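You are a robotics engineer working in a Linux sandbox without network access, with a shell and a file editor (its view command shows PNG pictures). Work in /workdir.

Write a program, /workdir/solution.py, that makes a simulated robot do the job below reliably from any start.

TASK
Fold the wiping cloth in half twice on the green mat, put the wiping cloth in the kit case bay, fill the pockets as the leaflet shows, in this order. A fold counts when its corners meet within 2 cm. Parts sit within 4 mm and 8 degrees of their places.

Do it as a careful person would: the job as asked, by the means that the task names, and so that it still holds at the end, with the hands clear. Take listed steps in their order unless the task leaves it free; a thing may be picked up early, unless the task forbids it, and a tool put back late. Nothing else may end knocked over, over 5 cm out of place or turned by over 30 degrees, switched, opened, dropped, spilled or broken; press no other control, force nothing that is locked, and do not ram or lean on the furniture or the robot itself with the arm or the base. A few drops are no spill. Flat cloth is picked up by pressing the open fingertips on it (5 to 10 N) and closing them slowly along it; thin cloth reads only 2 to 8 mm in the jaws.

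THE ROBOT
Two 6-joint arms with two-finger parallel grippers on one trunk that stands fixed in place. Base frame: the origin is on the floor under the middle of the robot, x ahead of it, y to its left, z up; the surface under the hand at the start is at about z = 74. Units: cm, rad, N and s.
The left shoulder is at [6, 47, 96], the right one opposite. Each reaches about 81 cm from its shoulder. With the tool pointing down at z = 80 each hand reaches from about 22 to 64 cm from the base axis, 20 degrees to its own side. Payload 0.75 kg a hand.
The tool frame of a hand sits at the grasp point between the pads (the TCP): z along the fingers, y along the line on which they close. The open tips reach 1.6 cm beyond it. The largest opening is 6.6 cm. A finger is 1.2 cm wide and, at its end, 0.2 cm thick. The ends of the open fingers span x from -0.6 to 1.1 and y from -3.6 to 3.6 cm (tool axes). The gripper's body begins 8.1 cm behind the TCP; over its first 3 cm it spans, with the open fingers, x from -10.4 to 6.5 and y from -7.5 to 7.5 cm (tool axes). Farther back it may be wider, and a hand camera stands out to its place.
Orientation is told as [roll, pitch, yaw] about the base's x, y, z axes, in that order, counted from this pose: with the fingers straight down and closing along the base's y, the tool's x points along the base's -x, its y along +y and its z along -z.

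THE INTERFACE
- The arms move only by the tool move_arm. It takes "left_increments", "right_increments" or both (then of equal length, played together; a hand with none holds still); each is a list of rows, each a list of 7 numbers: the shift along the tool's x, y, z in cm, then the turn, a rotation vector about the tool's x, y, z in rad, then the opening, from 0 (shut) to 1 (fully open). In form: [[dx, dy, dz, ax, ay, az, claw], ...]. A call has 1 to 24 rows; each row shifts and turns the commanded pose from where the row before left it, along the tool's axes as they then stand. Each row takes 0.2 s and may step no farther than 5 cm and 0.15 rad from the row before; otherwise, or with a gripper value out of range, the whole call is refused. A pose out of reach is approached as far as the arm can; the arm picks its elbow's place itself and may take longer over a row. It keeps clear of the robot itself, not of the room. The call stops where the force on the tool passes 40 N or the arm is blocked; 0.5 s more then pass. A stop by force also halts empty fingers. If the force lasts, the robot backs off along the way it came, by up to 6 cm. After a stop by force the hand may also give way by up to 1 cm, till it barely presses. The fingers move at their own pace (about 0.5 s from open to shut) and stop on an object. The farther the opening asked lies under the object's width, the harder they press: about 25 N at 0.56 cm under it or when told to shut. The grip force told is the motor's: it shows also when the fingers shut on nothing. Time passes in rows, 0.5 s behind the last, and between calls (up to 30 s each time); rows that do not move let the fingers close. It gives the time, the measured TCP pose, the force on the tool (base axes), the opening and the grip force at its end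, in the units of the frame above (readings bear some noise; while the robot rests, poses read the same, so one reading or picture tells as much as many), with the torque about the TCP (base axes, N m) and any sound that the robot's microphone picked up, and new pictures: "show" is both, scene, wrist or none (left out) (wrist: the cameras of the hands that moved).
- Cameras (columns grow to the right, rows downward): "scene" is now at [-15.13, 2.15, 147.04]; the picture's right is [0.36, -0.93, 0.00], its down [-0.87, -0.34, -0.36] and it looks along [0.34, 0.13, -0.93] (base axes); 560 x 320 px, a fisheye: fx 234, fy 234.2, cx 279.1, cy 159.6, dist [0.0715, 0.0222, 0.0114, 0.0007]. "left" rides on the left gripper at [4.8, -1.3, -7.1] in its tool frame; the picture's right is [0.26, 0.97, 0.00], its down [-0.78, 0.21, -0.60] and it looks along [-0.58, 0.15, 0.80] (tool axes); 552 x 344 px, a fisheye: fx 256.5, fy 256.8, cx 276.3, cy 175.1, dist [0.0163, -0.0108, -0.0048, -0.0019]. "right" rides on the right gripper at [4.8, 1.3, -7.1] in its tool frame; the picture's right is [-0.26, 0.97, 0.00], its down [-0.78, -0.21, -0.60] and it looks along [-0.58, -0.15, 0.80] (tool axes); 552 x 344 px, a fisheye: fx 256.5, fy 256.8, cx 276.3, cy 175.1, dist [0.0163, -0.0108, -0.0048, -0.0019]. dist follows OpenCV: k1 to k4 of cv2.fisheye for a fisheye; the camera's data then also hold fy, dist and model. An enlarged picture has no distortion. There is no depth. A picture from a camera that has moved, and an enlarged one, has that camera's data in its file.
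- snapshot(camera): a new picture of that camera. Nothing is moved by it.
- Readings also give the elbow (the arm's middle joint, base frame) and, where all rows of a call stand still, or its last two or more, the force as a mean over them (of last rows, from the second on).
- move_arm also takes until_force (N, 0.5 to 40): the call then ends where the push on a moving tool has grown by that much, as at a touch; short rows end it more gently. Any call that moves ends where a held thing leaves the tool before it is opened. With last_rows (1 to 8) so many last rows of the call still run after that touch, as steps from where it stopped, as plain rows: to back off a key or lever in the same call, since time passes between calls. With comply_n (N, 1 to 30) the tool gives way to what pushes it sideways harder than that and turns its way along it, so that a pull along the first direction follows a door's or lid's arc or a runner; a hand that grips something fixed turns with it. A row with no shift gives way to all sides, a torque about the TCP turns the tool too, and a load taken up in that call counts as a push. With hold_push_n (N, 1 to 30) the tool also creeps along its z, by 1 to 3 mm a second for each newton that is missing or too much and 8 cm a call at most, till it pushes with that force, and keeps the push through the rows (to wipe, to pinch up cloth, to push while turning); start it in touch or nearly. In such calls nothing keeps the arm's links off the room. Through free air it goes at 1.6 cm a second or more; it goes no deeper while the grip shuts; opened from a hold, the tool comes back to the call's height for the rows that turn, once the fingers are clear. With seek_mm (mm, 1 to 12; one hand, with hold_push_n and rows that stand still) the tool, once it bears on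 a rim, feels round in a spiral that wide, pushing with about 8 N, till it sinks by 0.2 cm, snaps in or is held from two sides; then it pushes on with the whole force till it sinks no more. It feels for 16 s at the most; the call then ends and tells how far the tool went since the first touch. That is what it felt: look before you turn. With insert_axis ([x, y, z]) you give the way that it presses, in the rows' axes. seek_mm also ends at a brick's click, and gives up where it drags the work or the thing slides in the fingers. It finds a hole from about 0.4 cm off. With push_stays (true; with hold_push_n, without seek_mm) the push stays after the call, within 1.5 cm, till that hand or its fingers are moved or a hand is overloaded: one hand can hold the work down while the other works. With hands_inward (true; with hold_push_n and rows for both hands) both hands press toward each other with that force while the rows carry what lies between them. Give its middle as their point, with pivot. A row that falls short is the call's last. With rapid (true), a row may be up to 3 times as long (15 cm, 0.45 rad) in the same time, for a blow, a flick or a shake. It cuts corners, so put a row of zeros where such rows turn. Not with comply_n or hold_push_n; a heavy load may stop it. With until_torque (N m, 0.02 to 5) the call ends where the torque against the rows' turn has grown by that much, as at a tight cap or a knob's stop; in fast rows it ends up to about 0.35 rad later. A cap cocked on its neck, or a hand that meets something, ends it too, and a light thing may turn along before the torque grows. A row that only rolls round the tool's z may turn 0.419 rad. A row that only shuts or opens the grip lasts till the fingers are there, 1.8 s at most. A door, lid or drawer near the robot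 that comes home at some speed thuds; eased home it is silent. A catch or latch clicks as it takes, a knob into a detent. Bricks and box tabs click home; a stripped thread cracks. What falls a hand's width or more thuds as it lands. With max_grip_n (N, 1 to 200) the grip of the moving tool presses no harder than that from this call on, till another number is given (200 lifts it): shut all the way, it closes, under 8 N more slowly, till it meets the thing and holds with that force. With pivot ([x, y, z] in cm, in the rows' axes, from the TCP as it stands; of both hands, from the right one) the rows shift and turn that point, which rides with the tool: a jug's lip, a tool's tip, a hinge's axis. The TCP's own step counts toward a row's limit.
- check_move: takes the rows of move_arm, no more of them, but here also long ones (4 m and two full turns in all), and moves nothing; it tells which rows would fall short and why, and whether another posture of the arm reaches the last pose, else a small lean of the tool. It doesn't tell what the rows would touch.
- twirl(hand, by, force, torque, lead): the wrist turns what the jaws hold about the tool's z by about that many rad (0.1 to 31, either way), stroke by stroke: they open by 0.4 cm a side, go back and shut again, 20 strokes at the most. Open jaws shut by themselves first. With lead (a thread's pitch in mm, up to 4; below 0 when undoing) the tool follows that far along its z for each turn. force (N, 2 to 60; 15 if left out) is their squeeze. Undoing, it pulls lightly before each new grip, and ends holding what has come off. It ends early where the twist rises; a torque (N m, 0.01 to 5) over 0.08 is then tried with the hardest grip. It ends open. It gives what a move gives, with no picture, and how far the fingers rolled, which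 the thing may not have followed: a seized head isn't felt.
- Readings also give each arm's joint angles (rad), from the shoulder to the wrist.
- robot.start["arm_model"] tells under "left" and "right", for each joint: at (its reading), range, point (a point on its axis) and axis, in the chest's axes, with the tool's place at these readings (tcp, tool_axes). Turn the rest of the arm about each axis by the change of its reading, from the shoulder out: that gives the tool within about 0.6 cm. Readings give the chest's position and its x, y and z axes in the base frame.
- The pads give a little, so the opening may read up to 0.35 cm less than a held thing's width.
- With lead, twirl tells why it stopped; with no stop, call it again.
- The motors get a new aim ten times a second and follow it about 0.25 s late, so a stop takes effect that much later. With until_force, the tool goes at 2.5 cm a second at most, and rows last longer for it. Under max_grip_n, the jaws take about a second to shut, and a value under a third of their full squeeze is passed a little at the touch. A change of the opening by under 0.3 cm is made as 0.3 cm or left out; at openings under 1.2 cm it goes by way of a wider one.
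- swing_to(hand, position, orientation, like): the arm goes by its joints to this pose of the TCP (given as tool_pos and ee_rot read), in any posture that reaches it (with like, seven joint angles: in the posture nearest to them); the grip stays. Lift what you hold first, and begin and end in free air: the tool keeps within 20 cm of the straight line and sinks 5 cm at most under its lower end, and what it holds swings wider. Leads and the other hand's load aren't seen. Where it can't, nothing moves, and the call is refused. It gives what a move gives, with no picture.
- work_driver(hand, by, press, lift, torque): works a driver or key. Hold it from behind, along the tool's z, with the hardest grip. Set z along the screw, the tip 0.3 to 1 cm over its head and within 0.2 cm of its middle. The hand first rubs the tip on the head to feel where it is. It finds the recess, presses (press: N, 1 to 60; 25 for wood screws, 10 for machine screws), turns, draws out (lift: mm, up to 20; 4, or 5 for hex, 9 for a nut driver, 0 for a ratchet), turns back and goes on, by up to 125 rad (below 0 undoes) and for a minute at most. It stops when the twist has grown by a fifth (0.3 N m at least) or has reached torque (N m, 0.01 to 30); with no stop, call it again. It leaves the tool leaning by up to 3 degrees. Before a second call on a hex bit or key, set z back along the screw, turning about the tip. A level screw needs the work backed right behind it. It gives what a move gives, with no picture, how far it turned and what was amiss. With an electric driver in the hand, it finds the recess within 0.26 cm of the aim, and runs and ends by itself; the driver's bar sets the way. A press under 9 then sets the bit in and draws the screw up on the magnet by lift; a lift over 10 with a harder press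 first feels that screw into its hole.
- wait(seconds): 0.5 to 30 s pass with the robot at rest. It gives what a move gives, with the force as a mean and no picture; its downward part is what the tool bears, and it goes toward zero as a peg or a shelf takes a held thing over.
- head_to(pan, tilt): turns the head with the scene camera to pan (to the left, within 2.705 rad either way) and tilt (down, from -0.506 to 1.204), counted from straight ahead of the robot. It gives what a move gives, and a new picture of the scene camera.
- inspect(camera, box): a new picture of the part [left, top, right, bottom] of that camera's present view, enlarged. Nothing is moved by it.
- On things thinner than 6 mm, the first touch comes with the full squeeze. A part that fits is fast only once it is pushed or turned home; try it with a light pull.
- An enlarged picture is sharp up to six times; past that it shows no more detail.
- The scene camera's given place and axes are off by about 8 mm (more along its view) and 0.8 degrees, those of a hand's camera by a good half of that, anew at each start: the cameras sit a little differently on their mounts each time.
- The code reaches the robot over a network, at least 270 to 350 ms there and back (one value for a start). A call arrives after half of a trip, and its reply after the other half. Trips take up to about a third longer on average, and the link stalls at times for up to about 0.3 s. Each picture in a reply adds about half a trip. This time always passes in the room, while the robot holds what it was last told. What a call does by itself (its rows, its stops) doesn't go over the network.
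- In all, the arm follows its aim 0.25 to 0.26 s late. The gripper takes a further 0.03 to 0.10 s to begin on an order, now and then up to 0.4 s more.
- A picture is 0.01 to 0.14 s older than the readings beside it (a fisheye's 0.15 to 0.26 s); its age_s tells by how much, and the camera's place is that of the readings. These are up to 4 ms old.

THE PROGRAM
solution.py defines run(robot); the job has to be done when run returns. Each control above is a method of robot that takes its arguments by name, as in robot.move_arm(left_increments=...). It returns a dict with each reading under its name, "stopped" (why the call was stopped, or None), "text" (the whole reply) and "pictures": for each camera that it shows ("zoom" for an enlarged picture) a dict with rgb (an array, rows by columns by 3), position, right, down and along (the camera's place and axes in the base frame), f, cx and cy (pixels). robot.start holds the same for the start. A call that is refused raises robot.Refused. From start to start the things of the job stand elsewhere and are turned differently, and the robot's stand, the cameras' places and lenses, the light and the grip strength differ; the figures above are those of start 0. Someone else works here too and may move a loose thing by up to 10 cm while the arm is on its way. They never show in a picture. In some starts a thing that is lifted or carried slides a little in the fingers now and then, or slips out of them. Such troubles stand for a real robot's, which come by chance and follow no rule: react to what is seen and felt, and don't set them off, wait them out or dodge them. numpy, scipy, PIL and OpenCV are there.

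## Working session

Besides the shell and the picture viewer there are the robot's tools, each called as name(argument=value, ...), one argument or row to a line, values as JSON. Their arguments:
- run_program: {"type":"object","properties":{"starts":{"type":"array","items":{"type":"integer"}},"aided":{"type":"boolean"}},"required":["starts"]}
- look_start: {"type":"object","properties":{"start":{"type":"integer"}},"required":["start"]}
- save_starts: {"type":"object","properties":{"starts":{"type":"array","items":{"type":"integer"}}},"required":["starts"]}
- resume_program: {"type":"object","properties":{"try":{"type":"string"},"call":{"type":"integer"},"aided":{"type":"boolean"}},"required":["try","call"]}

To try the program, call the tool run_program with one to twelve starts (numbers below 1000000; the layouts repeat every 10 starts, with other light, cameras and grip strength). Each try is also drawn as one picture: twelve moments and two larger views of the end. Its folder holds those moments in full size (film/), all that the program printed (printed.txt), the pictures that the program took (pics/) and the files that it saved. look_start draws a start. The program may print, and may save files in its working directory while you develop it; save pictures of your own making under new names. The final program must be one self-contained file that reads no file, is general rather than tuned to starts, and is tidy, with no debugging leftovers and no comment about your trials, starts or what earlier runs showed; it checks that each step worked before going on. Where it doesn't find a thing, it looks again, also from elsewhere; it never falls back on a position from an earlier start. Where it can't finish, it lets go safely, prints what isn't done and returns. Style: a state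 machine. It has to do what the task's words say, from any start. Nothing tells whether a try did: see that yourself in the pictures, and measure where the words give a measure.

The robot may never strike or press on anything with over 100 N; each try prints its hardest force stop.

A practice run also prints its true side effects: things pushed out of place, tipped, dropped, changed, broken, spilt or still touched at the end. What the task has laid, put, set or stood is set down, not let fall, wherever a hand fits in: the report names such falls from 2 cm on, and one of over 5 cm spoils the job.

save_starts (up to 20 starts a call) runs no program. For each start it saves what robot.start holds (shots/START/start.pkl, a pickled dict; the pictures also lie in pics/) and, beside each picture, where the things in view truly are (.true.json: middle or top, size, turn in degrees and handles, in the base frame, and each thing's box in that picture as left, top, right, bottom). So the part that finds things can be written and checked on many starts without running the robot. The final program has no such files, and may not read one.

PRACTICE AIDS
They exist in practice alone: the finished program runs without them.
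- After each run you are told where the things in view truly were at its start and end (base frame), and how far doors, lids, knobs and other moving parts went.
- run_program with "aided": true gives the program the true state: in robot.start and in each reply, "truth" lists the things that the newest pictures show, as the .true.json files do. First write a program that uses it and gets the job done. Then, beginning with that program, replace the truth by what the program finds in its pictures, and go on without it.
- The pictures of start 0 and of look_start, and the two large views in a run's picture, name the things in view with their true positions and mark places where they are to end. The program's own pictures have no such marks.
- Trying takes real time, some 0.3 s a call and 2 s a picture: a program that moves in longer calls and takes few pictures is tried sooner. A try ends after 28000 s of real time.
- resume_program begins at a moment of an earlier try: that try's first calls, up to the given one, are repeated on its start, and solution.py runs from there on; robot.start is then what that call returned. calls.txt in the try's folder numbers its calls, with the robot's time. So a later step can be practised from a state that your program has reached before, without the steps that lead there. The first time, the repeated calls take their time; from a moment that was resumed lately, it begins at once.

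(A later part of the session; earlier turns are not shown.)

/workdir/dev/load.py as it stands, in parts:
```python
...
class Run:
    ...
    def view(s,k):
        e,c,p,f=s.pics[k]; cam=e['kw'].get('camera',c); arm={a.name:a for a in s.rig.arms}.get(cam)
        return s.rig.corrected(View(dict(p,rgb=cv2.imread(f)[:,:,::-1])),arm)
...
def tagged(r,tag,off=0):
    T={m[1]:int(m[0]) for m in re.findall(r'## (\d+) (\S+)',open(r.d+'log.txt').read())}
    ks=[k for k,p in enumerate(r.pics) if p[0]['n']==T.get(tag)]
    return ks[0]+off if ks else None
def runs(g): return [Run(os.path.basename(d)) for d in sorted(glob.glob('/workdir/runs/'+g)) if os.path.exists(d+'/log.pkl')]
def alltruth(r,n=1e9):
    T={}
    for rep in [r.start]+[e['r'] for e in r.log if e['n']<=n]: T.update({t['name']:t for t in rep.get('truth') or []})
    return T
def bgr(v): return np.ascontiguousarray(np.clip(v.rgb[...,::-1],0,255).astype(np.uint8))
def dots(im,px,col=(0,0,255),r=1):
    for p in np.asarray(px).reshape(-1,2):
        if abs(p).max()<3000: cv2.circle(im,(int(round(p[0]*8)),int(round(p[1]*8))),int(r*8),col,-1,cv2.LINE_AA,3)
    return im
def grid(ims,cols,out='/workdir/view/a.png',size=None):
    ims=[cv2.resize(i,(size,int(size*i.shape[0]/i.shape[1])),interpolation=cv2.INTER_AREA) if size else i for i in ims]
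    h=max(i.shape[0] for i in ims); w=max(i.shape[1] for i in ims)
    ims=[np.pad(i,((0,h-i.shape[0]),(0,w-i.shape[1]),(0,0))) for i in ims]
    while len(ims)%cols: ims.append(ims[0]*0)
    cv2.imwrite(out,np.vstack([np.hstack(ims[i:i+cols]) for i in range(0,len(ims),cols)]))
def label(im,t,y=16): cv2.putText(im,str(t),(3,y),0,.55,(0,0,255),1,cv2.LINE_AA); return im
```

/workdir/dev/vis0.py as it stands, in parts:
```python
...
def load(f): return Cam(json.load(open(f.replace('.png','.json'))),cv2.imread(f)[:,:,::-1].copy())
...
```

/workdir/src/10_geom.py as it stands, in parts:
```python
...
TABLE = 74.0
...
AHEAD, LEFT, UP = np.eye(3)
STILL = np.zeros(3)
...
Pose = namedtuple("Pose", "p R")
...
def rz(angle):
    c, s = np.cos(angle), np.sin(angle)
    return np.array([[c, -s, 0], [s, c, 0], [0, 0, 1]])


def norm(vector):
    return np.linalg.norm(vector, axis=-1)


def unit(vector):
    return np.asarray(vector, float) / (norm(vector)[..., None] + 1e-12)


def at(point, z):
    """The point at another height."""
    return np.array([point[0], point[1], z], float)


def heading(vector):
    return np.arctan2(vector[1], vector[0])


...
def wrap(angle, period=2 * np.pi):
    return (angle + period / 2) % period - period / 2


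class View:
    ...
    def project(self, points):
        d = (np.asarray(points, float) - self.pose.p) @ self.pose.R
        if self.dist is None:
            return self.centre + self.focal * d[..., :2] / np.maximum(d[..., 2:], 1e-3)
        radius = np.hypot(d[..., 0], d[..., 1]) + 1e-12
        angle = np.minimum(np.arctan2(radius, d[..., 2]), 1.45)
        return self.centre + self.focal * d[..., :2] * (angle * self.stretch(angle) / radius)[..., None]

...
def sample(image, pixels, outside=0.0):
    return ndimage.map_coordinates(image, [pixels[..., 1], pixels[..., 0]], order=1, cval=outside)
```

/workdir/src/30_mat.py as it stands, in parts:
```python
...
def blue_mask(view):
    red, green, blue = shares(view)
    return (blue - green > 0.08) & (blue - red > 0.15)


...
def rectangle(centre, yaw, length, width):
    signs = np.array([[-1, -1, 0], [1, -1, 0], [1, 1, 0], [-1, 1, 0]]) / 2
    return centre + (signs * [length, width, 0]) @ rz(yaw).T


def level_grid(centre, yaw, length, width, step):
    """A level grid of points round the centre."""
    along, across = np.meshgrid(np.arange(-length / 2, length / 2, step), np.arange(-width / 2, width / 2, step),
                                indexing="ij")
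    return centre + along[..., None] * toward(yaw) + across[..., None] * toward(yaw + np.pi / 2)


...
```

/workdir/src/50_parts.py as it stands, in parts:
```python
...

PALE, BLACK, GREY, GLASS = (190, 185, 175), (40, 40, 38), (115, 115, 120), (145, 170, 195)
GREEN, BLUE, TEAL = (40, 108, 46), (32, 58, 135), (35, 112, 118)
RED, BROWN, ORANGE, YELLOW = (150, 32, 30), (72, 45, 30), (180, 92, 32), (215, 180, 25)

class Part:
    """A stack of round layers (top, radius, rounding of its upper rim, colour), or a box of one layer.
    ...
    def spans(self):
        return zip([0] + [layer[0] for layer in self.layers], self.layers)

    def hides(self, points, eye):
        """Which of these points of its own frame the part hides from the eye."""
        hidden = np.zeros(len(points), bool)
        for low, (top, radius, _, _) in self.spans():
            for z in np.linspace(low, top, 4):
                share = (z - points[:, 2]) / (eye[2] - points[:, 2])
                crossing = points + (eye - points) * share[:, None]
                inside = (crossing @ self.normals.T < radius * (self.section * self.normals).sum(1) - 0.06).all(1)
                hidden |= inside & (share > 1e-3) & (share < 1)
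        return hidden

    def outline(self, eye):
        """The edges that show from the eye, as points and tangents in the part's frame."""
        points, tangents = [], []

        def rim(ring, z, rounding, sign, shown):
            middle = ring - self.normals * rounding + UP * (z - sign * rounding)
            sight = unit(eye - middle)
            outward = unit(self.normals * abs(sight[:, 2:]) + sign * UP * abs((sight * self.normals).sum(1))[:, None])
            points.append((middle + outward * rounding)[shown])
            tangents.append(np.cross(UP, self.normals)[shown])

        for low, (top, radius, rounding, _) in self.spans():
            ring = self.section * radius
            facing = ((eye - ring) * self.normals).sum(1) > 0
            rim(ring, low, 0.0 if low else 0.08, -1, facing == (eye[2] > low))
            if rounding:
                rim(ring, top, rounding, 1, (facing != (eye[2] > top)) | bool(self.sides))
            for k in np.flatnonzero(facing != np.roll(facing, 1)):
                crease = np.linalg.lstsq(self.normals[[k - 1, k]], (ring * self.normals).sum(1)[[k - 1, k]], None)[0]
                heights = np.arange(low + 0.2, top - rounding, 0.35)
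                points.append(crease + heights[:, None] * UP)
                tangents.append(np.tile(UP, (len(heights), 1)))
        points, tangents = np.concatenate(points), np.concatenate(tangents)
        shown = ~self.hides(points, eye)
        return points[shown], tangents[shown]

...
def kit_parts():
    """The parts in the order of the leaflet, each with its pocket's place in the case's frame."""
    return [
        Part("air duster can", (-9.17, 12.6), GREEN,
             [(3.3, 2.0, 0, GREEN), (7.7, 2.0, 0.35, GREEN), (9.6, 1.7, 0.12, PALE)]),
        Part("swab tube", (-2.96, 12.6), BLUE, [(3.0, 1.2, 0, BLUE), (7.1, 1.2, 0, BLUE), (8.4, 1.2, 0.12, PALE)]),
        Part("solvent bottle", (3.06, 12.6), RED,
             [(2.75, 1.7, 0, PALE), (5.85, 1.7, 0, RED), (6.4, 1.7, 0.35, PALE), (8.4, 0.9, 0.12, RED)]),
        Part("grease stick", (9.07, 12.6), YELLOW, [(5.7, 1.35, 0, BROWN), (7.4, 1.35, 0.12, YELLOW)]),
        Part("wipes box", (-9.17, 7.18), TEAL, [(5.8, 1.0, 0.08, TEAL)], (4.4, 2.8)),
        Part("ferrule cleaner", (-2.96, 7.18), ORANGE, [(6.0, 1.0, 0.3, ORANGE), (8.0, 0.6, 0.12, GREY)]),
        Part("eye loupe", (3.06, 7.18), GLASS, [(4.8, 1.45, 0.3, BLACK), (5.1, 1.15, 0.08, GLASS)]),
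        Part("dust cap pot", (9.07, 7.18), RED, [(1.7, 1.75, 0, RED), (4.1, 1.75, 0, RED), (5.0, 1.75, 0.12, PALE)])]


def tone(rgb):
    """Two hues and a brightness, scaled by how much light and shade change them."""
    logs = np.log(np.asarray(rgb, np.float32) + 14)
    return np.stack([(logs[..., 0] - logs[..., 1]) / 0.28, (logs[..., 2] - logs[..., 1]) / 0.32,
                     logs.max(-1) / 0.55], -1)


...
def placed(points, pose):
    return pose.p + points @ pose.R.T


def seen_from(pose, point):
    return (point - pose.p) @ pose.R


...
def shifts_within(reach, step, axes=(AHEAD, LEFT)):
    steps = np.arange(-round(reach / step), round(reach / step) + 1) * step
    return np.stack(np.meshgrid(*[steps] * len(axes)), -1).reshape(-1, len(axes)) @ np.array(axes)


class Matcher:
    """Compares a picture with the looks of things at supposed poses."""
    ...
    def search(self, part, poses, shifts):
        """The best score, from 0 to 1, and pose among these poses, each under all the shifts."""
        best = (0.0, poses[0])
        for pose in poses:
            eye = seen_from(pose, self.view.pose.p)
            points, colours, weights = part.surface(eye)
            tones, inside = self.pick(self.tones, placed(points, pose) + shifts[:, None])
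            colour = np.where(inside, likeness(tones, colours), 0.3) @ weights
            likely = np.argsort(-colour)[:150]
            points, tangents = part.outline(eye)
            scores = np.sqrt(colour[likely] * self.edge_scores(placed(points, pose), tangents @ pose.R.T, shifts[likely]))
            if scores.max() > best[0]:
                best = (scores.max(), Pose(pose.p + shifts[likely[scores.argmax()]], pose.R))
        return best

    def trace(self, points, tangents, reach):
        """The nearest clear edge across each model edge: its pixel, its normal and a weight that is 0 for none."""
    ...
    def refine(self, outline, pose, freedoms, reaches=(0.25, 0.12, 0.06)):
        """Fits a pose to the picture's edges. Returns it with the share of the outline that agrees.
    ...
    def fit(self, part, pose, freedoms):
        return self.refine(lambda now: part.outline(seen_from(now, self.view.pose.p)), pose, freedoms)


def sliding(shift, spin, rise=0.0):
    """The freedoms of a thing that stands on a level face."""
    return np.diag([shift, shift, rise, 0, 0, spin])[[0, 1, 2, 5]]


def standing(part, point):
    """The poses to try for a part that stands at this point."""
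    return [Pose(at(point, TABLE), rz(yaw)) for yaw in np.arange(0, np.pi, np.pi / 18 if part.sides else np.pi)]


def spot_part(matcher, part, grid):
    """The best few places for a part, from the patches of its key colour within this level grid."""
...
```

View /workdir/view/a.png

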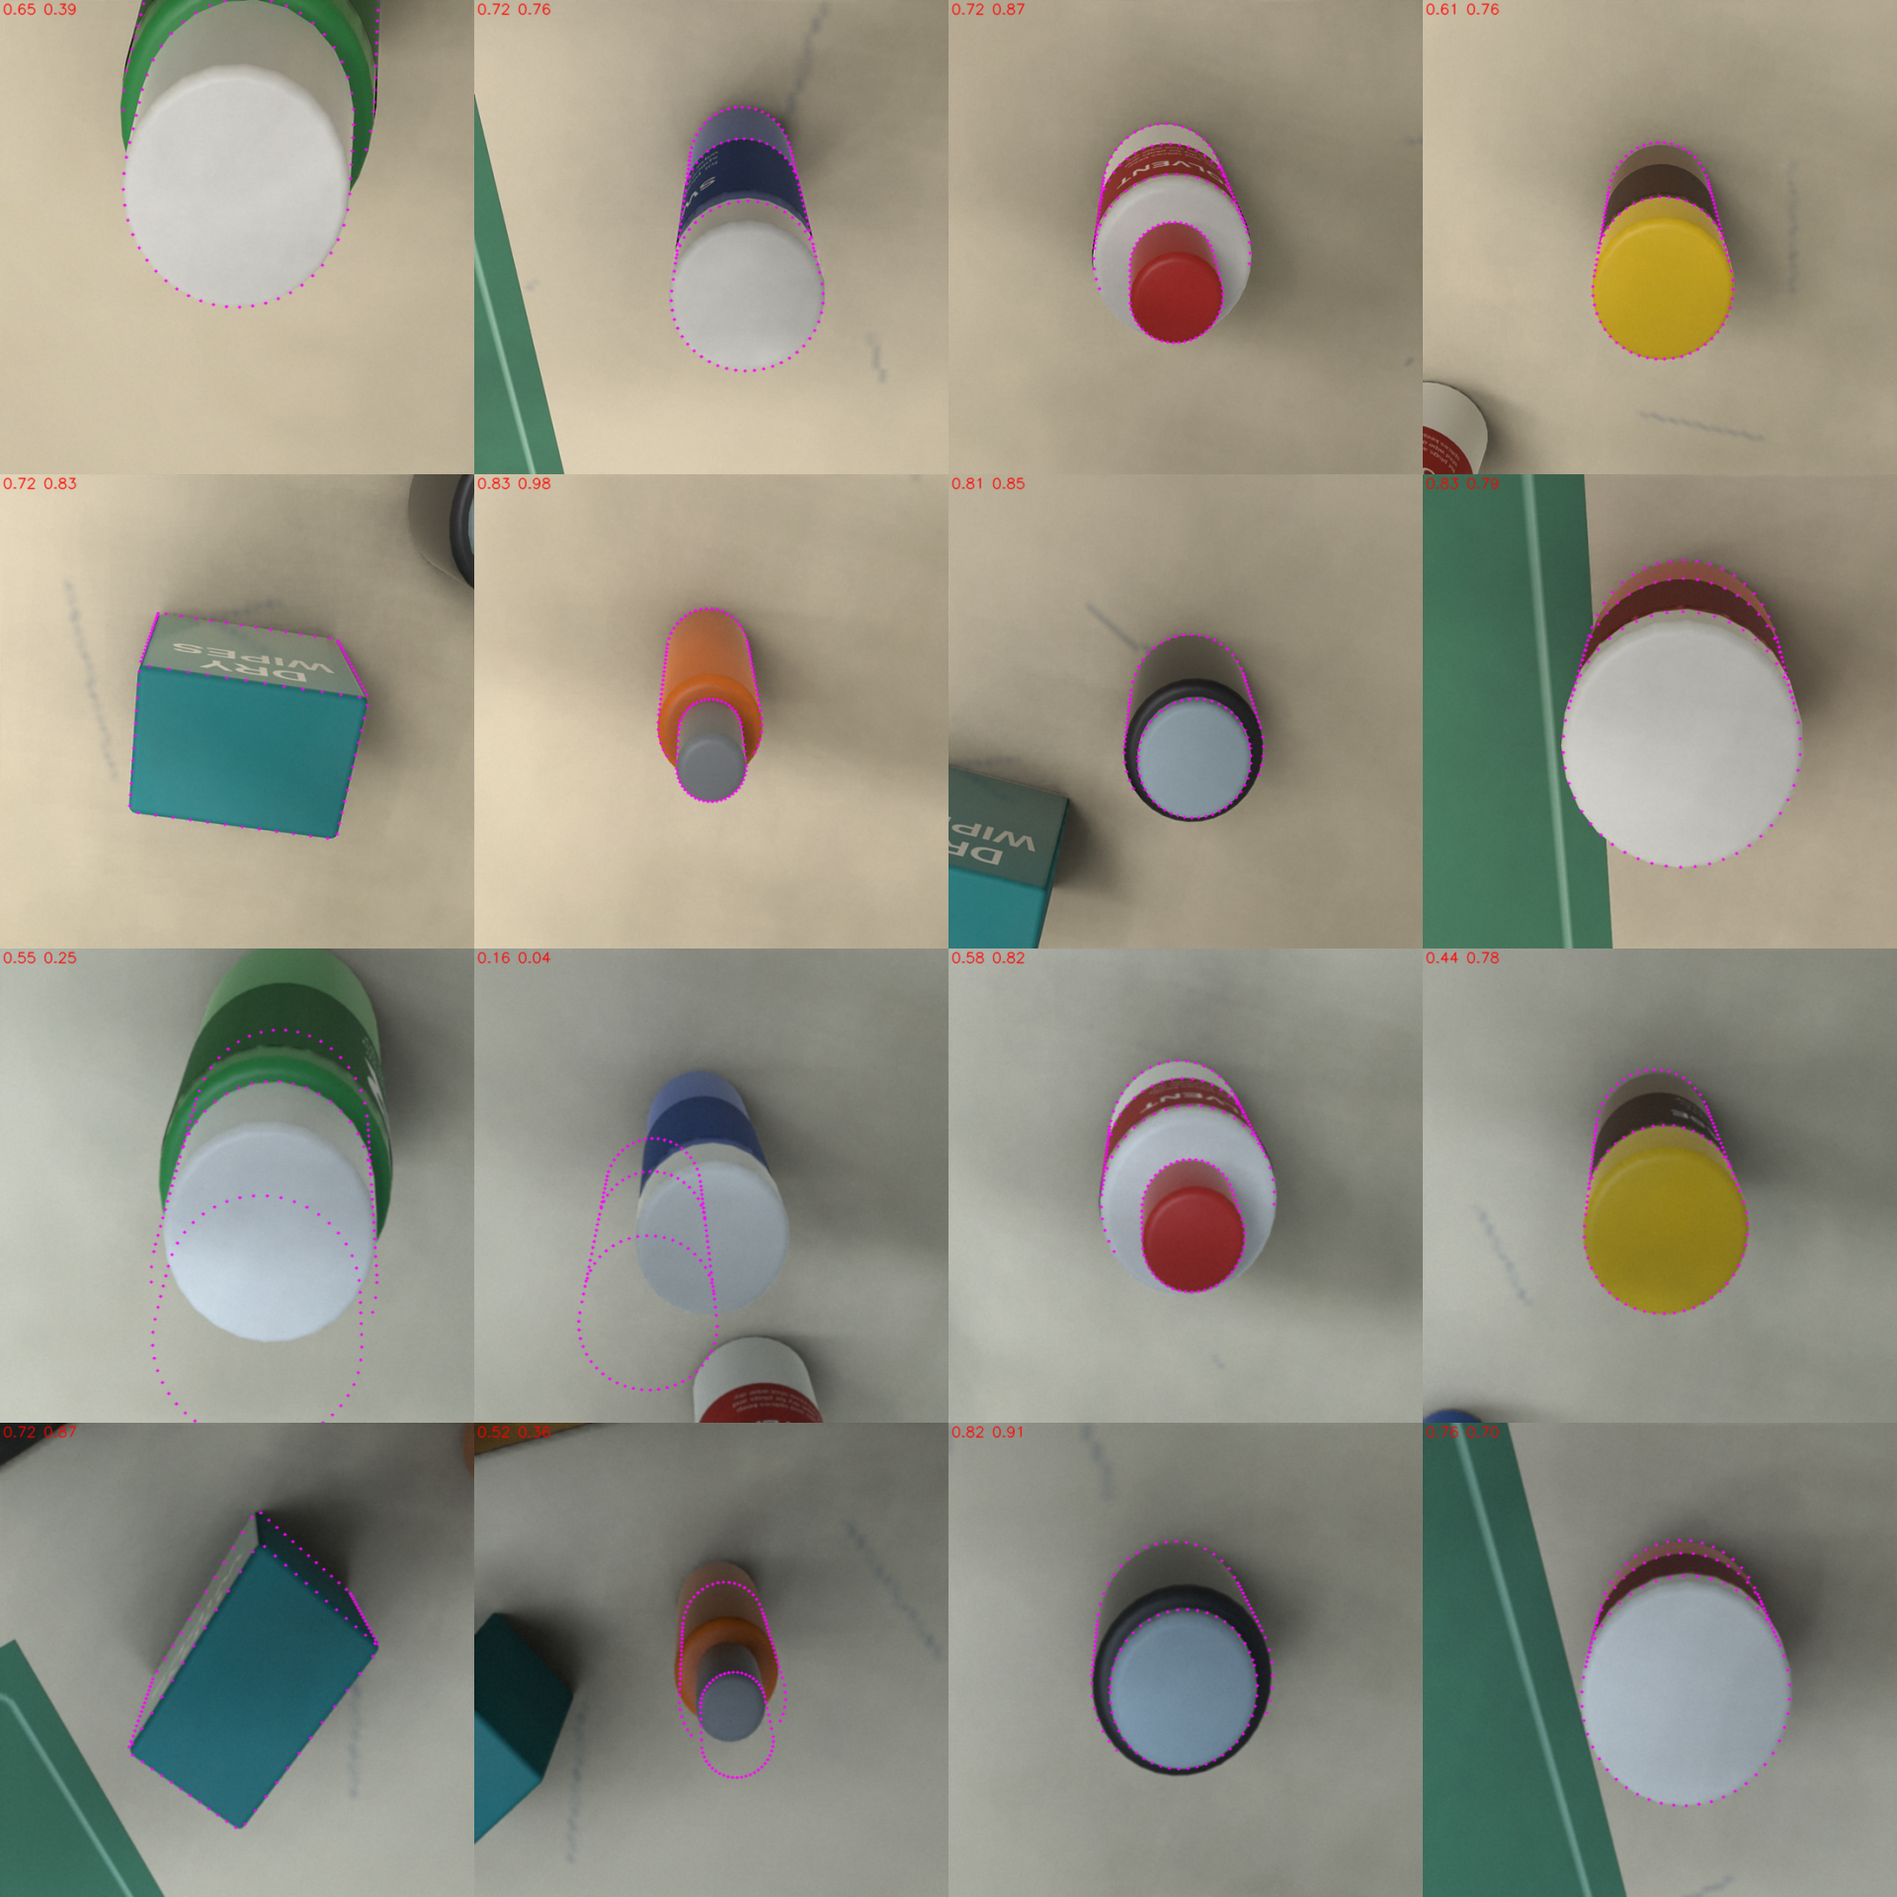

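```bash
cd /workdir && python3 - <<'E'
p='src/50_parts.py'; s=open(p).read()
s=s.replace('''PALE, BLACK, GREY, GLASS = (190, 185, 175), (40, 40, 38), (115, 115, 120), (145, 170, 195)
GREEN, BLUE, TEAL = (40, 108, 46), (32, 58, 135), (35, 112, 118)
RED, BROWN, ORANGE, YELLOW = (150, 32, 30), (72, 45, 30), (180, 92, 32), (215, 180, 25)''','''PALE, BLACK, GREY, GLASS = (190, 190, 185), (40, 40, 36), (102, 103, 103), (145, 168, 184)
GREEN, BLUE, TEAL = (37, 84, 40), (32, 52, 96), (39, 100, 101)
RED, BROWN, ORANGE, YELLOW = (108, 33, 28), (62, 43, 30), (140, 72, 29), (198, 168, 38)''')
s=s.replace('''(3.06, 7.18), GLASS''','''(3.06, 7.18), BLACK''')
s=s.replace('''        for low, (top, radius, _, _) in self.spans():
            for z in np.linspace(low, top, 4):''','''        for low, (top, radius, rounding, _) in self.spans():
            for z in np.linspace(low, top - rounding, 4):''')
s=s.replace("likely = np.argsort(-colour)[:150]","likely = np.flatnonzero(colour >= 0.6 * colour.max())")
s=s.replace("[:5]]","[:8]]").replace("np.pi / 18 if","np.pi / 14 if")
s=s.replace('''[(5.7, 1.35, 0, BROWN), (7.4''','''[(2.45, 1.35, 0, BROWN), (5.7, 1.35, 0, BROWN), (7.4''')
open(p,'w').write(s)
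E
cat > /tmp/a.py <<'E'
exec(open('/workdir/dev/load.py').read())
import time,collections
ims=[]; AG=collections.defaultdict(list)
for r in runs('044_*'):
    T=alltruth(r); v=r.view(tagged(r,'all')); t0=time.time()
    m=Matcher(v,np.array([49,40,78.]),.15); g=level_grid(np.array([49,42,74.]),0,64,52,.4); s='';E=[]
    for k,P in enumerate(kit_parts()):
        f=spot_part(m,P,g); p=np.array(T[P.name]['centre'])
        if not f: s+=' none'; continue
        pose,ag=m.fit(P,f[0][1],sliding(.5,.2)); E.append((pose.p-p)[:2])
        o=[x[0] for x in f if norm(x[1].p-pose.p)>2]
        s+=' | %.2f/%.2f %.2f'%(f[0][0],max(o+[0]),ag)+('!' if norm(E[-1])>1.5 else '')
        w=r.view(tagged(r,'Z%d'%k)); mm=Matcher(w,pose.p+UP*4,.08); sc,q=mm.search(P,[pose],shifts_within(1.5,.12)); q,ag=mm.fit(P,q,sliding(.5,.2,.3))
        AG[P.name].append([sc,ag,*(q.p-pose.p),*(q.p-p)[:2]])
        ims.append((ag,label(dots(bgr(w),w.project(placed(P.outline(seen_from(q,w.pose.p))[0],q)),(255,0,255),1.3),'%.2f %.2f'%(sc,ag))))
    print(r.d[-9:],s,np.median(E,0),np.std(E,0),'%.1fs'%(time.time()-t0))
for k,x in AG.items(): print(k,np.min(x,0)[:2],np.mean(x,0),np.std(x,0)[2:])
grid([i for a,i in sorted(ims,key=lambda x:x[0])[:12]],4,size=480)
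E
python3 /tmp/a.py
```

```text
4_start0/  | 0.72/0.52 0.96 | 0.68/0.00 0.96 | 0.67/0.40 0.88 | 0.76/0.25 0.97 | 0.55/0.30 0.97 | 0.74/0.25 0.98 | 0.75/0.39 0.98 | 0.72/0.51 0.93 [-0.21 -0.13] [0.03 0.07] 2.5s
4_start1/  | 0.74/0.28 0.97 | 0.67/0.21 0.96 | 0.66/0.41 0.88 | 0.77/0.00 0.97 | 0.67/0.41 0.90 | 0.56/0.22 0.79 | 0.49/0.45 0.83 | 0.62/0.49 0.94 [-0.13  0.05] [0.08 0.09] 2.1s
start108/  | 0.74/0.25 0.97 | 0.74/0.00 0.97 | 0.67/0.33 0.88 | 0.75/0.21 0.97 | 0.63/0.39 0.96 | 0.70/0.21 0.99 | 0.75/0.45 0.99 | 0.69/0.49 0.89 [0.07 0.65] [0.1  0.15] 2.1s
start119/  | 0.75/0.23 0.96 | 0.70/0.23 0.95 | 0.63/0.36 0.89 | 0.74/0.25 0.96 | 0.63/0.34 0.93 | 0.75/0.22 0.96 | 0.75/0.44 1.00 | 0.61/0.50 0.89 [0.67 0.63] [0.07 0.09] 1.9s
start130/  | 0.72/0.52 0.95 | 0.66/0.24 0.96 | 0.66/0.40 0.90 | 0.75/0.24 0.96 | 0.55/0.33 0.97 | 0.73/0.22 0.96 | 0.74/0.43 1.00 | 0.71/0.48 0.94 [-0.04  0.21] [0.04 0.04] 2.2s
_start42/  | 0.75/0.25 0.96 | 0.72/0.00 0.94 | 0.69/0.35 0.85 | 0.77/0.28 0.97 | 0.64/0.37 0.88 | 0.74/0.22 0.97 | 0.56/0.46 0.86 | 0.69/0.50 0.91 [-0.13  0.3 ] [0.09 0.09] 2.0s
_start51/  | 0.73/0.27 0.96 | 0.57/0.00 0.96 | 0.68/0.41 0.89 | 0.77/0.23 0.98 | 0.64/0.32 0.89 | 0.54/0.24 0.81 | 0.51/0.47 0.80! | 0.66/0.48 0.94 [-0.13  0.37] [8.48 3.7 ] 1.7s
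_start53/  | 0.72/0.19 0.95 | 0.69/0.28 0.96 | 0.68/0.43 0.87 | 0.75/0.24 0.96 | 0.69/0.36 0.89 | 0.72/0.20 0.99 | 0.76/0.44 0.99 | 0.68/0.52 0.92 [-0.63 -0.78] [0.21 0.16] 2.2s
_start64/  | 0.72/0.28 0.94 | 0.72/0.29 0.96 | 0.69/0.40 0.90 | 0.69/0.22 0.98 | 0.63/0.45 0.96 | 0.70/0.00 0.98 | 0.76/0.45 0.98 | 0.66/0.51 0.93 [-0.04  0.16] [0.15 0.09] 2.2s
_start75/  | 0.77/0.23 0.97 | 0.72/0.00 0.96 | 0.67/0.38 0.86 | 0.44/0.22 0.65 | 0.66/0.33 0.94 | 0.74/0.22 0.99 | 0.76/0.49 1.00 | 0.71/0.51 0.91 [0.43 0.39] [0.04 0.07] 2.1s
_start86/  | 0.72/0.28 0.94 | 0.73/0.25 0.96 | 0.66/0.34 0.92 | 0.75/0.27 0.96 | 0.63/0.35 0.98 | 0.75/0.21 0.96 | 0.77/0.43 0.98 | 0.69/0.47 0.93 [ 0.28 -0.38] [0.1  0.08] 2.1s
_start97/  | 0.77/0.30 0.96 | 0.77/0.30 0.96 | 0.56/0.40 0.80 | 0.75/0.22 0.96 | 0.58/0.46 0.91 | 0.62/0.19 0.88 | 0.76/0.46 0.99 | 0.69/0.38 0.93 [0.03 0.01] [0.18 0.1 ] 2.2s
air duster can [0.64 0.35] [ 0.73  0.69 -0.05  0.13  0.14  0.01  0.27] [0.26 0.29 0.14 0.42 0.19]
swab tube [0.64 0.64] [ 0.7   0.72 -0.08  0.14  0.21 -0.04  0.25] [0.27 0.29 0.07 0.34 0.22]
solvent bottle [0.62 0.48] [ 0.76  0.78 -0.03  0.13 -0.04  0.05  0.23] [0.23 0.3  0.09 0.42 0.3 ]
grease stick [0.52 0.52] [0.73 0.73 0.07 0.14 0.3  0.07 0.28] [0.44 0.29 0.18 0.48 0.26]
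wipes box [0.76 0.71] [ 0.8   0.84  0.05  0.14 -0.11 -0.02  0.26] [0.26 0.22 0.08 0.37 0.22]
ferrule cleaner [0.72 0.8 ] [0.77 0.92 0.18 0.09 0.   0.18 0.25] [0.25 0.29 0.2  0.29 0.15]
eye loupe [0.3 0. ] [ 0.71  0.69 -0.14 -0.21 -0.07 -2.27 -1.  ] [0.74 0.74 0.09 7.55 3.42]
dust cap pot [0.73 0.69] [ 0.78  0.75 -0.1   0.12  0.24 -0.02  0.23] [0.21 0.26 0.07 0.31 0.21]
```

View /workdir/view/a.png

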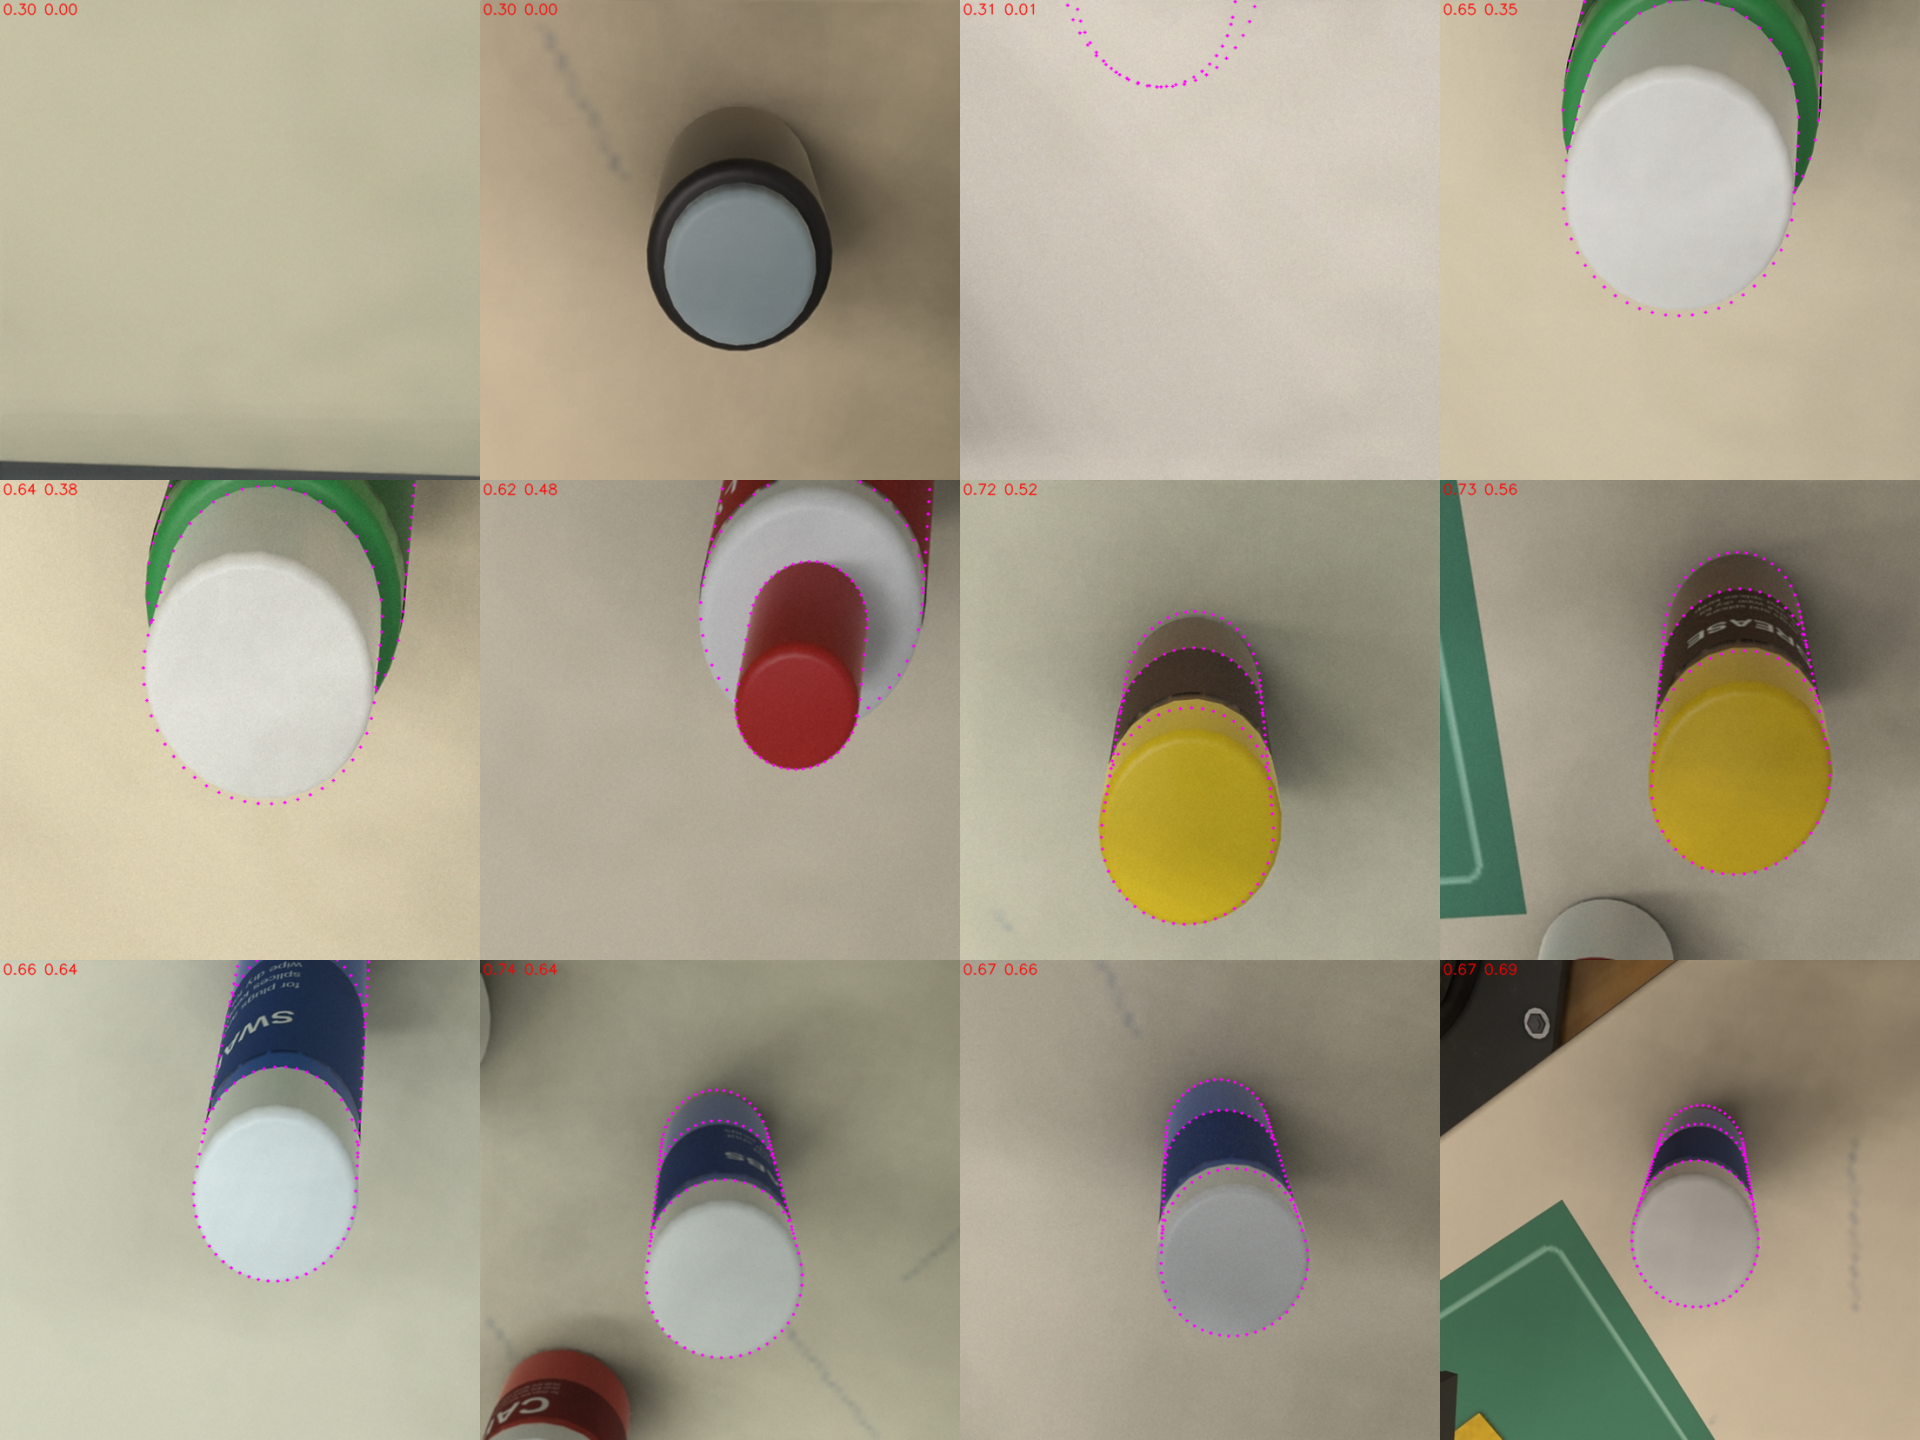

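```bash
cd /workdir && python3 - <<'E'
p='src/50_parts.py'; s=open(p).read()
a=s.index('        Part("air duster can"'); b=s.index('def tone')
s=s[:a]+'''        Part("air duster can", (-9.17, 12.6), GREEN,
             [(3.3, 2.0, 0, GREEN), (7.1, 2.03, 0, GREEN), (7.7, 2.0, 0.35, GREEN), (9.6, 1.68, 0.12, PALE)]),
        Part("swab tube", (-2.96, 12.6), BLUE, [(3.0, 1.2, 0, BLUE), (6.8, 1.23, 0, BLUE), (8.4, 1.21, 0.12, PALE)]),
        Part("solvent bottle", (3.06, 12.6), RED,
             [(2.75, 1.7, 0, PALE), (5.85, 1.73, 0, RED), (6.4, 1.7, 0.35, PALE), (8.4, 0.9, 0.12, RED)]),
        Part("grease stick", (9.07, 12.6), YELLOW,
             [(2.45, 1.35, 0, BROWN), (5.5, 1.38, 0, BROWN), (7.4, 1.36, 0.12, YELLOW)]),
        Part("wipes box", (-9.17, 7.18), TEAL, [(5.8, 1.0, 0.08, TEAL)], (4.4, 2.8)),
        Part("ferrule cleaner", (-2.96, 7.18), ORANGE, [(6.0, 1.0, 0.3, ORANGE), (8.0, 0.6, 0.12, GREY)]),
        Part("eye loupe", (3.06, 7.18), BLACK, [(4.8, 1.45, 0.3, BLACK), (5.1, 1.15, 0.08, GLASS)]),
        Part("dust cap pot", (9.07, 7.18), RED, [(1.7, 1.75, 0, RED), (3.95, 1.78, 0, RED), (5.0, 1.76, 0.12, PALE)])]


'''+s[b:]
open(p,'w').write(s)
E
cat > /tmp/a.py <<'E'
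exec(open('/workdir/dev/load.py').read())
import collections
RR=runs('044_*')
for k,P in enumerate(kit_parts()):
    S=collections.defaultdict(list); Z=[]
    for r in RR:
        T=alltruth(r); p=at(T[P.name]['centre'],74)
        for tag,v in (('w',r.view(tagged(r,'Z%d'%k))),('s',r.view(tagged(r,'near' if p[0]<49 else 'far')))):
            m=Matcher(v,p+UP*4,.1); sc,q=m.search(P,standing(P,p),shifts_within(1.4,.14))
            if sc<.6: continue
            q,ag=m.fit(P,q,sliding(.5,.2,.1)); pts,tan=P.outline(seen_from(q,v.pose.p)); W=placed(pts,q)
            if tag=='w': Z.append(q.p[2]-74)
            e,n,w=m.trace(W,tan@q.R.T,.12); out=v.project(W+unit(pts*[1,1,0])@q.R.T*.02)-v.project(W); d=((e-v.project(W))*n).sum(1)*np.sign((out*n).sum(1))/m.scale
            for i in np.flatnonzero(w>.1):
                lay=np.argmin([abs(pts[i,2]-z) for z in [0]+[l[0] for l in P.layers]])
                if tan[i,2]>.5: key='sil%d'%sum(pts[i,2]>l[0] for l in P.layers)
                else: key='rim%d'%lay+('n' if pts[i,:2]@seen_from(q,v.pose.p)[:2]>0 else 'f')
                S[tag,key].append(d[i])
    print(P.name,'z %.2f %.2f'%(np.mean(Z),np.std(Z)))
    for tag in 'ws': print('   ',tag,' '.join('%s %+.3f'%(kk[1],np.median(x)) for kk,x in sorted(S.items()) if kk[0]==tag and len(x)>25))
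E
python3 /tmp/a.py
```

```text
air duster can z 0.10 0.05
    w rim0n -0.019 rim1n -0.035 rim2n +0.017 rim3f +0.032 rim3n +0.002 rim4f -0.008 rim4n +0.012 sil0 -0.007 sil1 -0.007 sil3 +0.027
    s rim0n -0.010 rim1n -0.087 rim2n +0.004 rim3f +0.075 rim3n -0.011 rim4f -0.020 sil0 -0.091 sil1 -0.028 sil3 -0.022
swab tube z 0.07 0.09
    w rim0n +0.004 rim1n -0.010 rim2n +0.006 rim3f -0.010 rim3n +0.027 sil0 +0.002 sil1 +0.002 sil2 +0.021
    s rim0n +0.010 rim1n -0.048 rim2n -0.106 rim3f -0.040 sil0 -0.068 sil1 -0.026 sil2 -0.014
solvent bottle z -0.08 0.10
    w rim0n -0.001 rim1n -0.013 rim2f +0.037 rim2n +0.035 rim3f +0.049 rim3n -0.003 rim4f -0.004 rim4n -0.005 sil0 +0.008 sil1 +0.001 sil3 -0.009
    s rim0n -0.087 rim1n -0.073 rim2f -0.017 rim2n +0.034 rim3f +0.047 rim3n -0.018 rim4f -0.052 sil0 +0.022 sil1 -0.019 sil3 -0.043
grease stick z 0.10 0.09
    w rim0n -0.000 rim1n -0.009 rim2n +0.014 rim3f +0.001 rim3n +0.031 sil0 -0.006 sil1 +0.001 sil2 +0.023
    s rim0n -0.020 rim1n -0.042 rim2n -0.084 rim3f -0.052 sil0 -0.061 sil1 -0.029 sil2 -0.010
wipes box z -0.10 0.08
    w rim0n +0.001 rim1f +0.002 rim1n +0.007 sil0 -0.029
    s rim0f -0.007 rim0n -0.046 rim1f -0.014 rim1n +0.014 sil0 -0.025
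ferrule cleaner z 0.01 0.17
    w rim0n -0.008 rim1f +0.018 rim1n +0.001 rim2f -0.003 sil0 -0.002 sil1 +0.011
    s rim0n -0.039 rim1f +0.002 rim1n -0.009 rim2f -0.020 sil0 -0.051 sil1 -0.015
eye loupe z -0.03 0.04
    w rim0n -0.029 rim1f -0.013 rim1n +0.002 rim2f +0.015 rim2n -0.001 sil0 -0.019
    s rim0n -0.042 rim1f -0.014 rim1n -0.029 rim2f -0.048 sil0 -0.062
dust cap pot z 0.09 0.06
    w rim0n -0.003 rim1n -0.016 rim2n +0.022 rim3f +0.001 rim3n +0.030 sil0 -0.003 sil1 -0.008 sil2 +0.039
    s rim0n -0.004 rim1n -0.038 rim2n -0.032 rim3f -0.026 sil0 -0.084 sil1 -0.004 sil2 -0.038
```

```bash
cd /workdir && python3 - <<'E'
p='src/50_parts.py'; s=open(p).read()
s=s.replace("(7.7, 2.0, 0.35, GREEN)","(7.7, 2.0, 0.25, GREEN)").replace("(6.4, 1.7, 0.35, PALE)","(6.4, 1.7, 0.25, PALE)").replace("(8.4, 1.21,","(8.4, 1.22,").replace("(7.4, 1.36,","(7.4, 1.37,").replace("(5.0, 1.76,","(5.0, 1.77,")
s+='''

# ---------------------------------------------------------------- the case

class Case:
    """The kit case. Its frame has the origin under its middle and y toward the foam."""

    WIDTH, LENGTH, RIM, WALL, FLOOR, FOAM, FOAM_EDGE, PLAY = 25.6, 32.4, 4.0, 0.5, 0.4, 3.6, 4.1, 0.1

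    def __init__(self, parts):
        self.empty = list(parts)
        self.pose = None

    def mouth(self, part):
        """The middle of the part's pocket at the top of the foam."""
        return placed(part.pocket + UP * self.FOAM, self.pose)

    def corners(self, z):
        return placed(rectangle(UP * z, 0, self.WIDTH, self.LENGTH), self.pose)

    def outline(self):
        """The mouths of the empty pockets and the foam's edge, as points and tangents in the case's frame."""
        points = [part.pocket + part.section * part.layers[0][1] + part.normals * self.PLAY for part in self.empty]
        tangents = [np.cross(UP, part.normals) for part in self.empty]
        points.append(np.linspace([-11, self.FOAM_EDGE, 0], [11, self.FOAM_EDGE, 0], 40))
        tangents.append(np.tile(AHEAD, (40, 1)))
        return np.concatenate(points) + UP * self.FOAM, np.concatenate(tangents)

    def spot(self, view, centre):
        """The rough pose at which the blue rim runs round the foam and the bay."""
        step = 0.5
        grid = level_grid(at(centre, TABLE + self.RIM), 0, 80, 80, step)
        blue = sample(cv2.GaussianBlur(blue_mask(view).astype(np.float32), (0, 0), 2), view.project(grid))
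        window = level_grid(STILL, 0, 46, 46, step)
        best = (-np.inf, None)
        for yaw in np.arange(0, 2 * np.pi, 0.04):
            x, y, _ = np.moveaxis(window @ rz(yaw), -1, 0)
            outside = np.maximum(abs(x) - self.WIDTH / 2, abs(y) - self.LENGTH / 2)
            pattern = np.select([abs(outside + 0.3) < 0.5, (outside < -1) & (y > self.FOAM_EDGE + 0.5), outside < -1,
                                 (outside > 0.7) & (outside < 2.2)], [1.0, -0.3, 0.05, -0.15])
            scores = cv2.matchTemplate(blue, pattern.astype(np.float32), cv2.TM_CCORR)
            if scores.max() > best[0]:
                i, j = np.array(np.unravel_index(scores.argmax(), scores.shape)) + len(window) // 2
                best = (scores.max(), Pose(at(grid[i, j], TABLE), rz(yaw)))
        return best[1]
'''
open(p,'w').write(s)
E
cat > /tmp/a.py <<'E'
exec(open('/workdir/dev/load.py').read())
import time
ims=[];out=[]
for r in runs('044_*'):
    T=alltruth(r); v=r.view(tagged(r,'case')); C=Case(kit_parts()); t0=time.time(); K=T['kit case']
    q0=C.spot(v,np.array([46,-32,0])); m=Matcher(v,q0.p,.2); q,ag=m.refine(lambda _:C.outline(),q0,sliding(1,.05),(.9,.5,.25,.12)); C.pose=q
    print(r.d[-9:],(q0.p-q.p)[:2],(q.p-K['centre'])[:2],'%.1f %.2f'%(np.degrees(wrap(heading(q.R[:,0])-np.radians(K['yaw']))),ag),'%.1fs'%(time.time()-t0),end=' | ')
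    for tag in ('R0','R3','R5'):
        w=r.view(tagged(r,tag)); mm=Matcher(w,w.pose.p+w.pose.R[:,2]*16,.2); qq,ag=mm.refine(lambda _:C.outline(),q,sliding(1,.05,.5),(.7,.4,.2,.1)); print(qq.p-q.p,'%.2f'%ag,end=' ')
        if tag=='R5': ims.append(dots(cv2.resize(bgr(w),None,fx=1.6,fy=1.6),(w.project(placed(C.outline()[0],qq))+.5)*1.6-.5,(255,0,255),1))
    print()
    a,b=np.meshgrid(np.arange(-15,15,.04),np.arange(18,-18,-.04))
    out.append([cv2.remap(bgr(v),*np.moveaxis(v.project(placed(np.stack([a,b,a*0+z],-1),q)).astype(np.float32),-1,0),cv2.INTER_LINEAR) for z in (3.6,4.0)])
grid(ims[:4],2)
o=[np.mean([x[k] for x in out],0).astype(np.uint8) for k in (0,1)]
for im in o:
    dots(im,[((x+15)/.04,(18-y)/.04) for x in (-12.8,-12.3,0,12.3,12.8) for y in (-16.2,-15.7,4.1,10,15.7,16.2)],(0,0,255),1.5)
grid(o,2,'/workdir/view/b.png')
E
python3 /tmp/a.py
```

```text
4_start0/ [-0.44  0.19] [-0.16  0.11] -0.3 1.00 0.2s | [0.08 0.06 0.12] 0.62 [ 0.07 -0.03  0.05] 0.44 [0.09 0.01 0.08] 0.82 
4_start1/ [0.26 0.24] [-0.16 -0.14] 0.1 1.00 0.2s | [0.02 0.08 0.03] 0.60 [-0.07  0.13 -0.11] 0.61 [-0.04  0.11 -0.08] 0.59 
start108/ [0.36 0.26] [0.54 0.24] 0.6 1.00 0.2s | [0.   0.03 0.09] 0.67 [-0.05  0.08  0.1 ] 0.66 [-0.06  0.07  0.03] 0.61 
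start119/ [0.28 0.22] [ 0.82 -0.22] 0.4 1.00 0.2s | [-0.03  0.04  0.19] 0.90 [-0.17  0.06  0.24] 0.73 [-0.11  0.06  0.08] 0.71 
start130/ [-0.74  0.05] [0.14 0.25] -0.1 1.00 0.2s | [0.07 0.1  0.09] 0.57 [ 0.07 -0.    0.06] 0.46 [0.07 0.02 0.11] 0.86 
_start42/ [0.17 0.43] [ 0.03 -0.03] 0.5 1.00 0.2s | [ 0.12  0.02 -0.08] 0.66 [ 0.12  0.15 -0.16] 0.67 [-0.04 -0.01 -0.17] 0.64 
_start51/ [ 0.2  -0.03] [-0.1   0.13] -0.0 1.00 0.2s | [0.09 0.09 0.04] 0.51 [-0.04  0.17 -0.07] 0.50 [ 0.01  0.11 -0.06] 0.52 
_start53/ [0.02 0.49] [-1.62 -0.29] -1.1 1.00 0.2s | [0.33 0.09 0.3 ] 0.63 [0.39 0.13 0.27] 0.65 [0.34 0.01 0.18] 0.58 
_start64/ [-0.43 -0.26] [-0.17  0.36] -0.6 1.00 0.2s | [ 0.63 -0.12  0.35] 0.79 [ 0.46 -0.03  0.19] 0.62 [ 0.53 -0.09  0.23] 0.75 
_start75/ [-0.2  -0.15] [0.2  0.25] -0.2 1.00 0.2s | [0.03 0.19 0.08] 0.29 [0.06 0.15 0.1 ] 0.92 [0.03 0.11 0.08] 0.67 
_start86/ [0.03 0.42] [-0.43 -0.62] -0.7 1.00 0.2s | [ 0.08 -0.03  0.01] 0.67 [ 0.05 -0.01  0.01] 0.71 [ 0.11 -0.   -0.  ] 0.59 
_start97/ [0.18 0.41] [-0.18 -0.31] 0.5 1.00 0.2s | [0.16 0.04 0.02] 0.69 [0.23 0.07 0.01] 0.66 [0.28 0.   0.02] 0.63 
```

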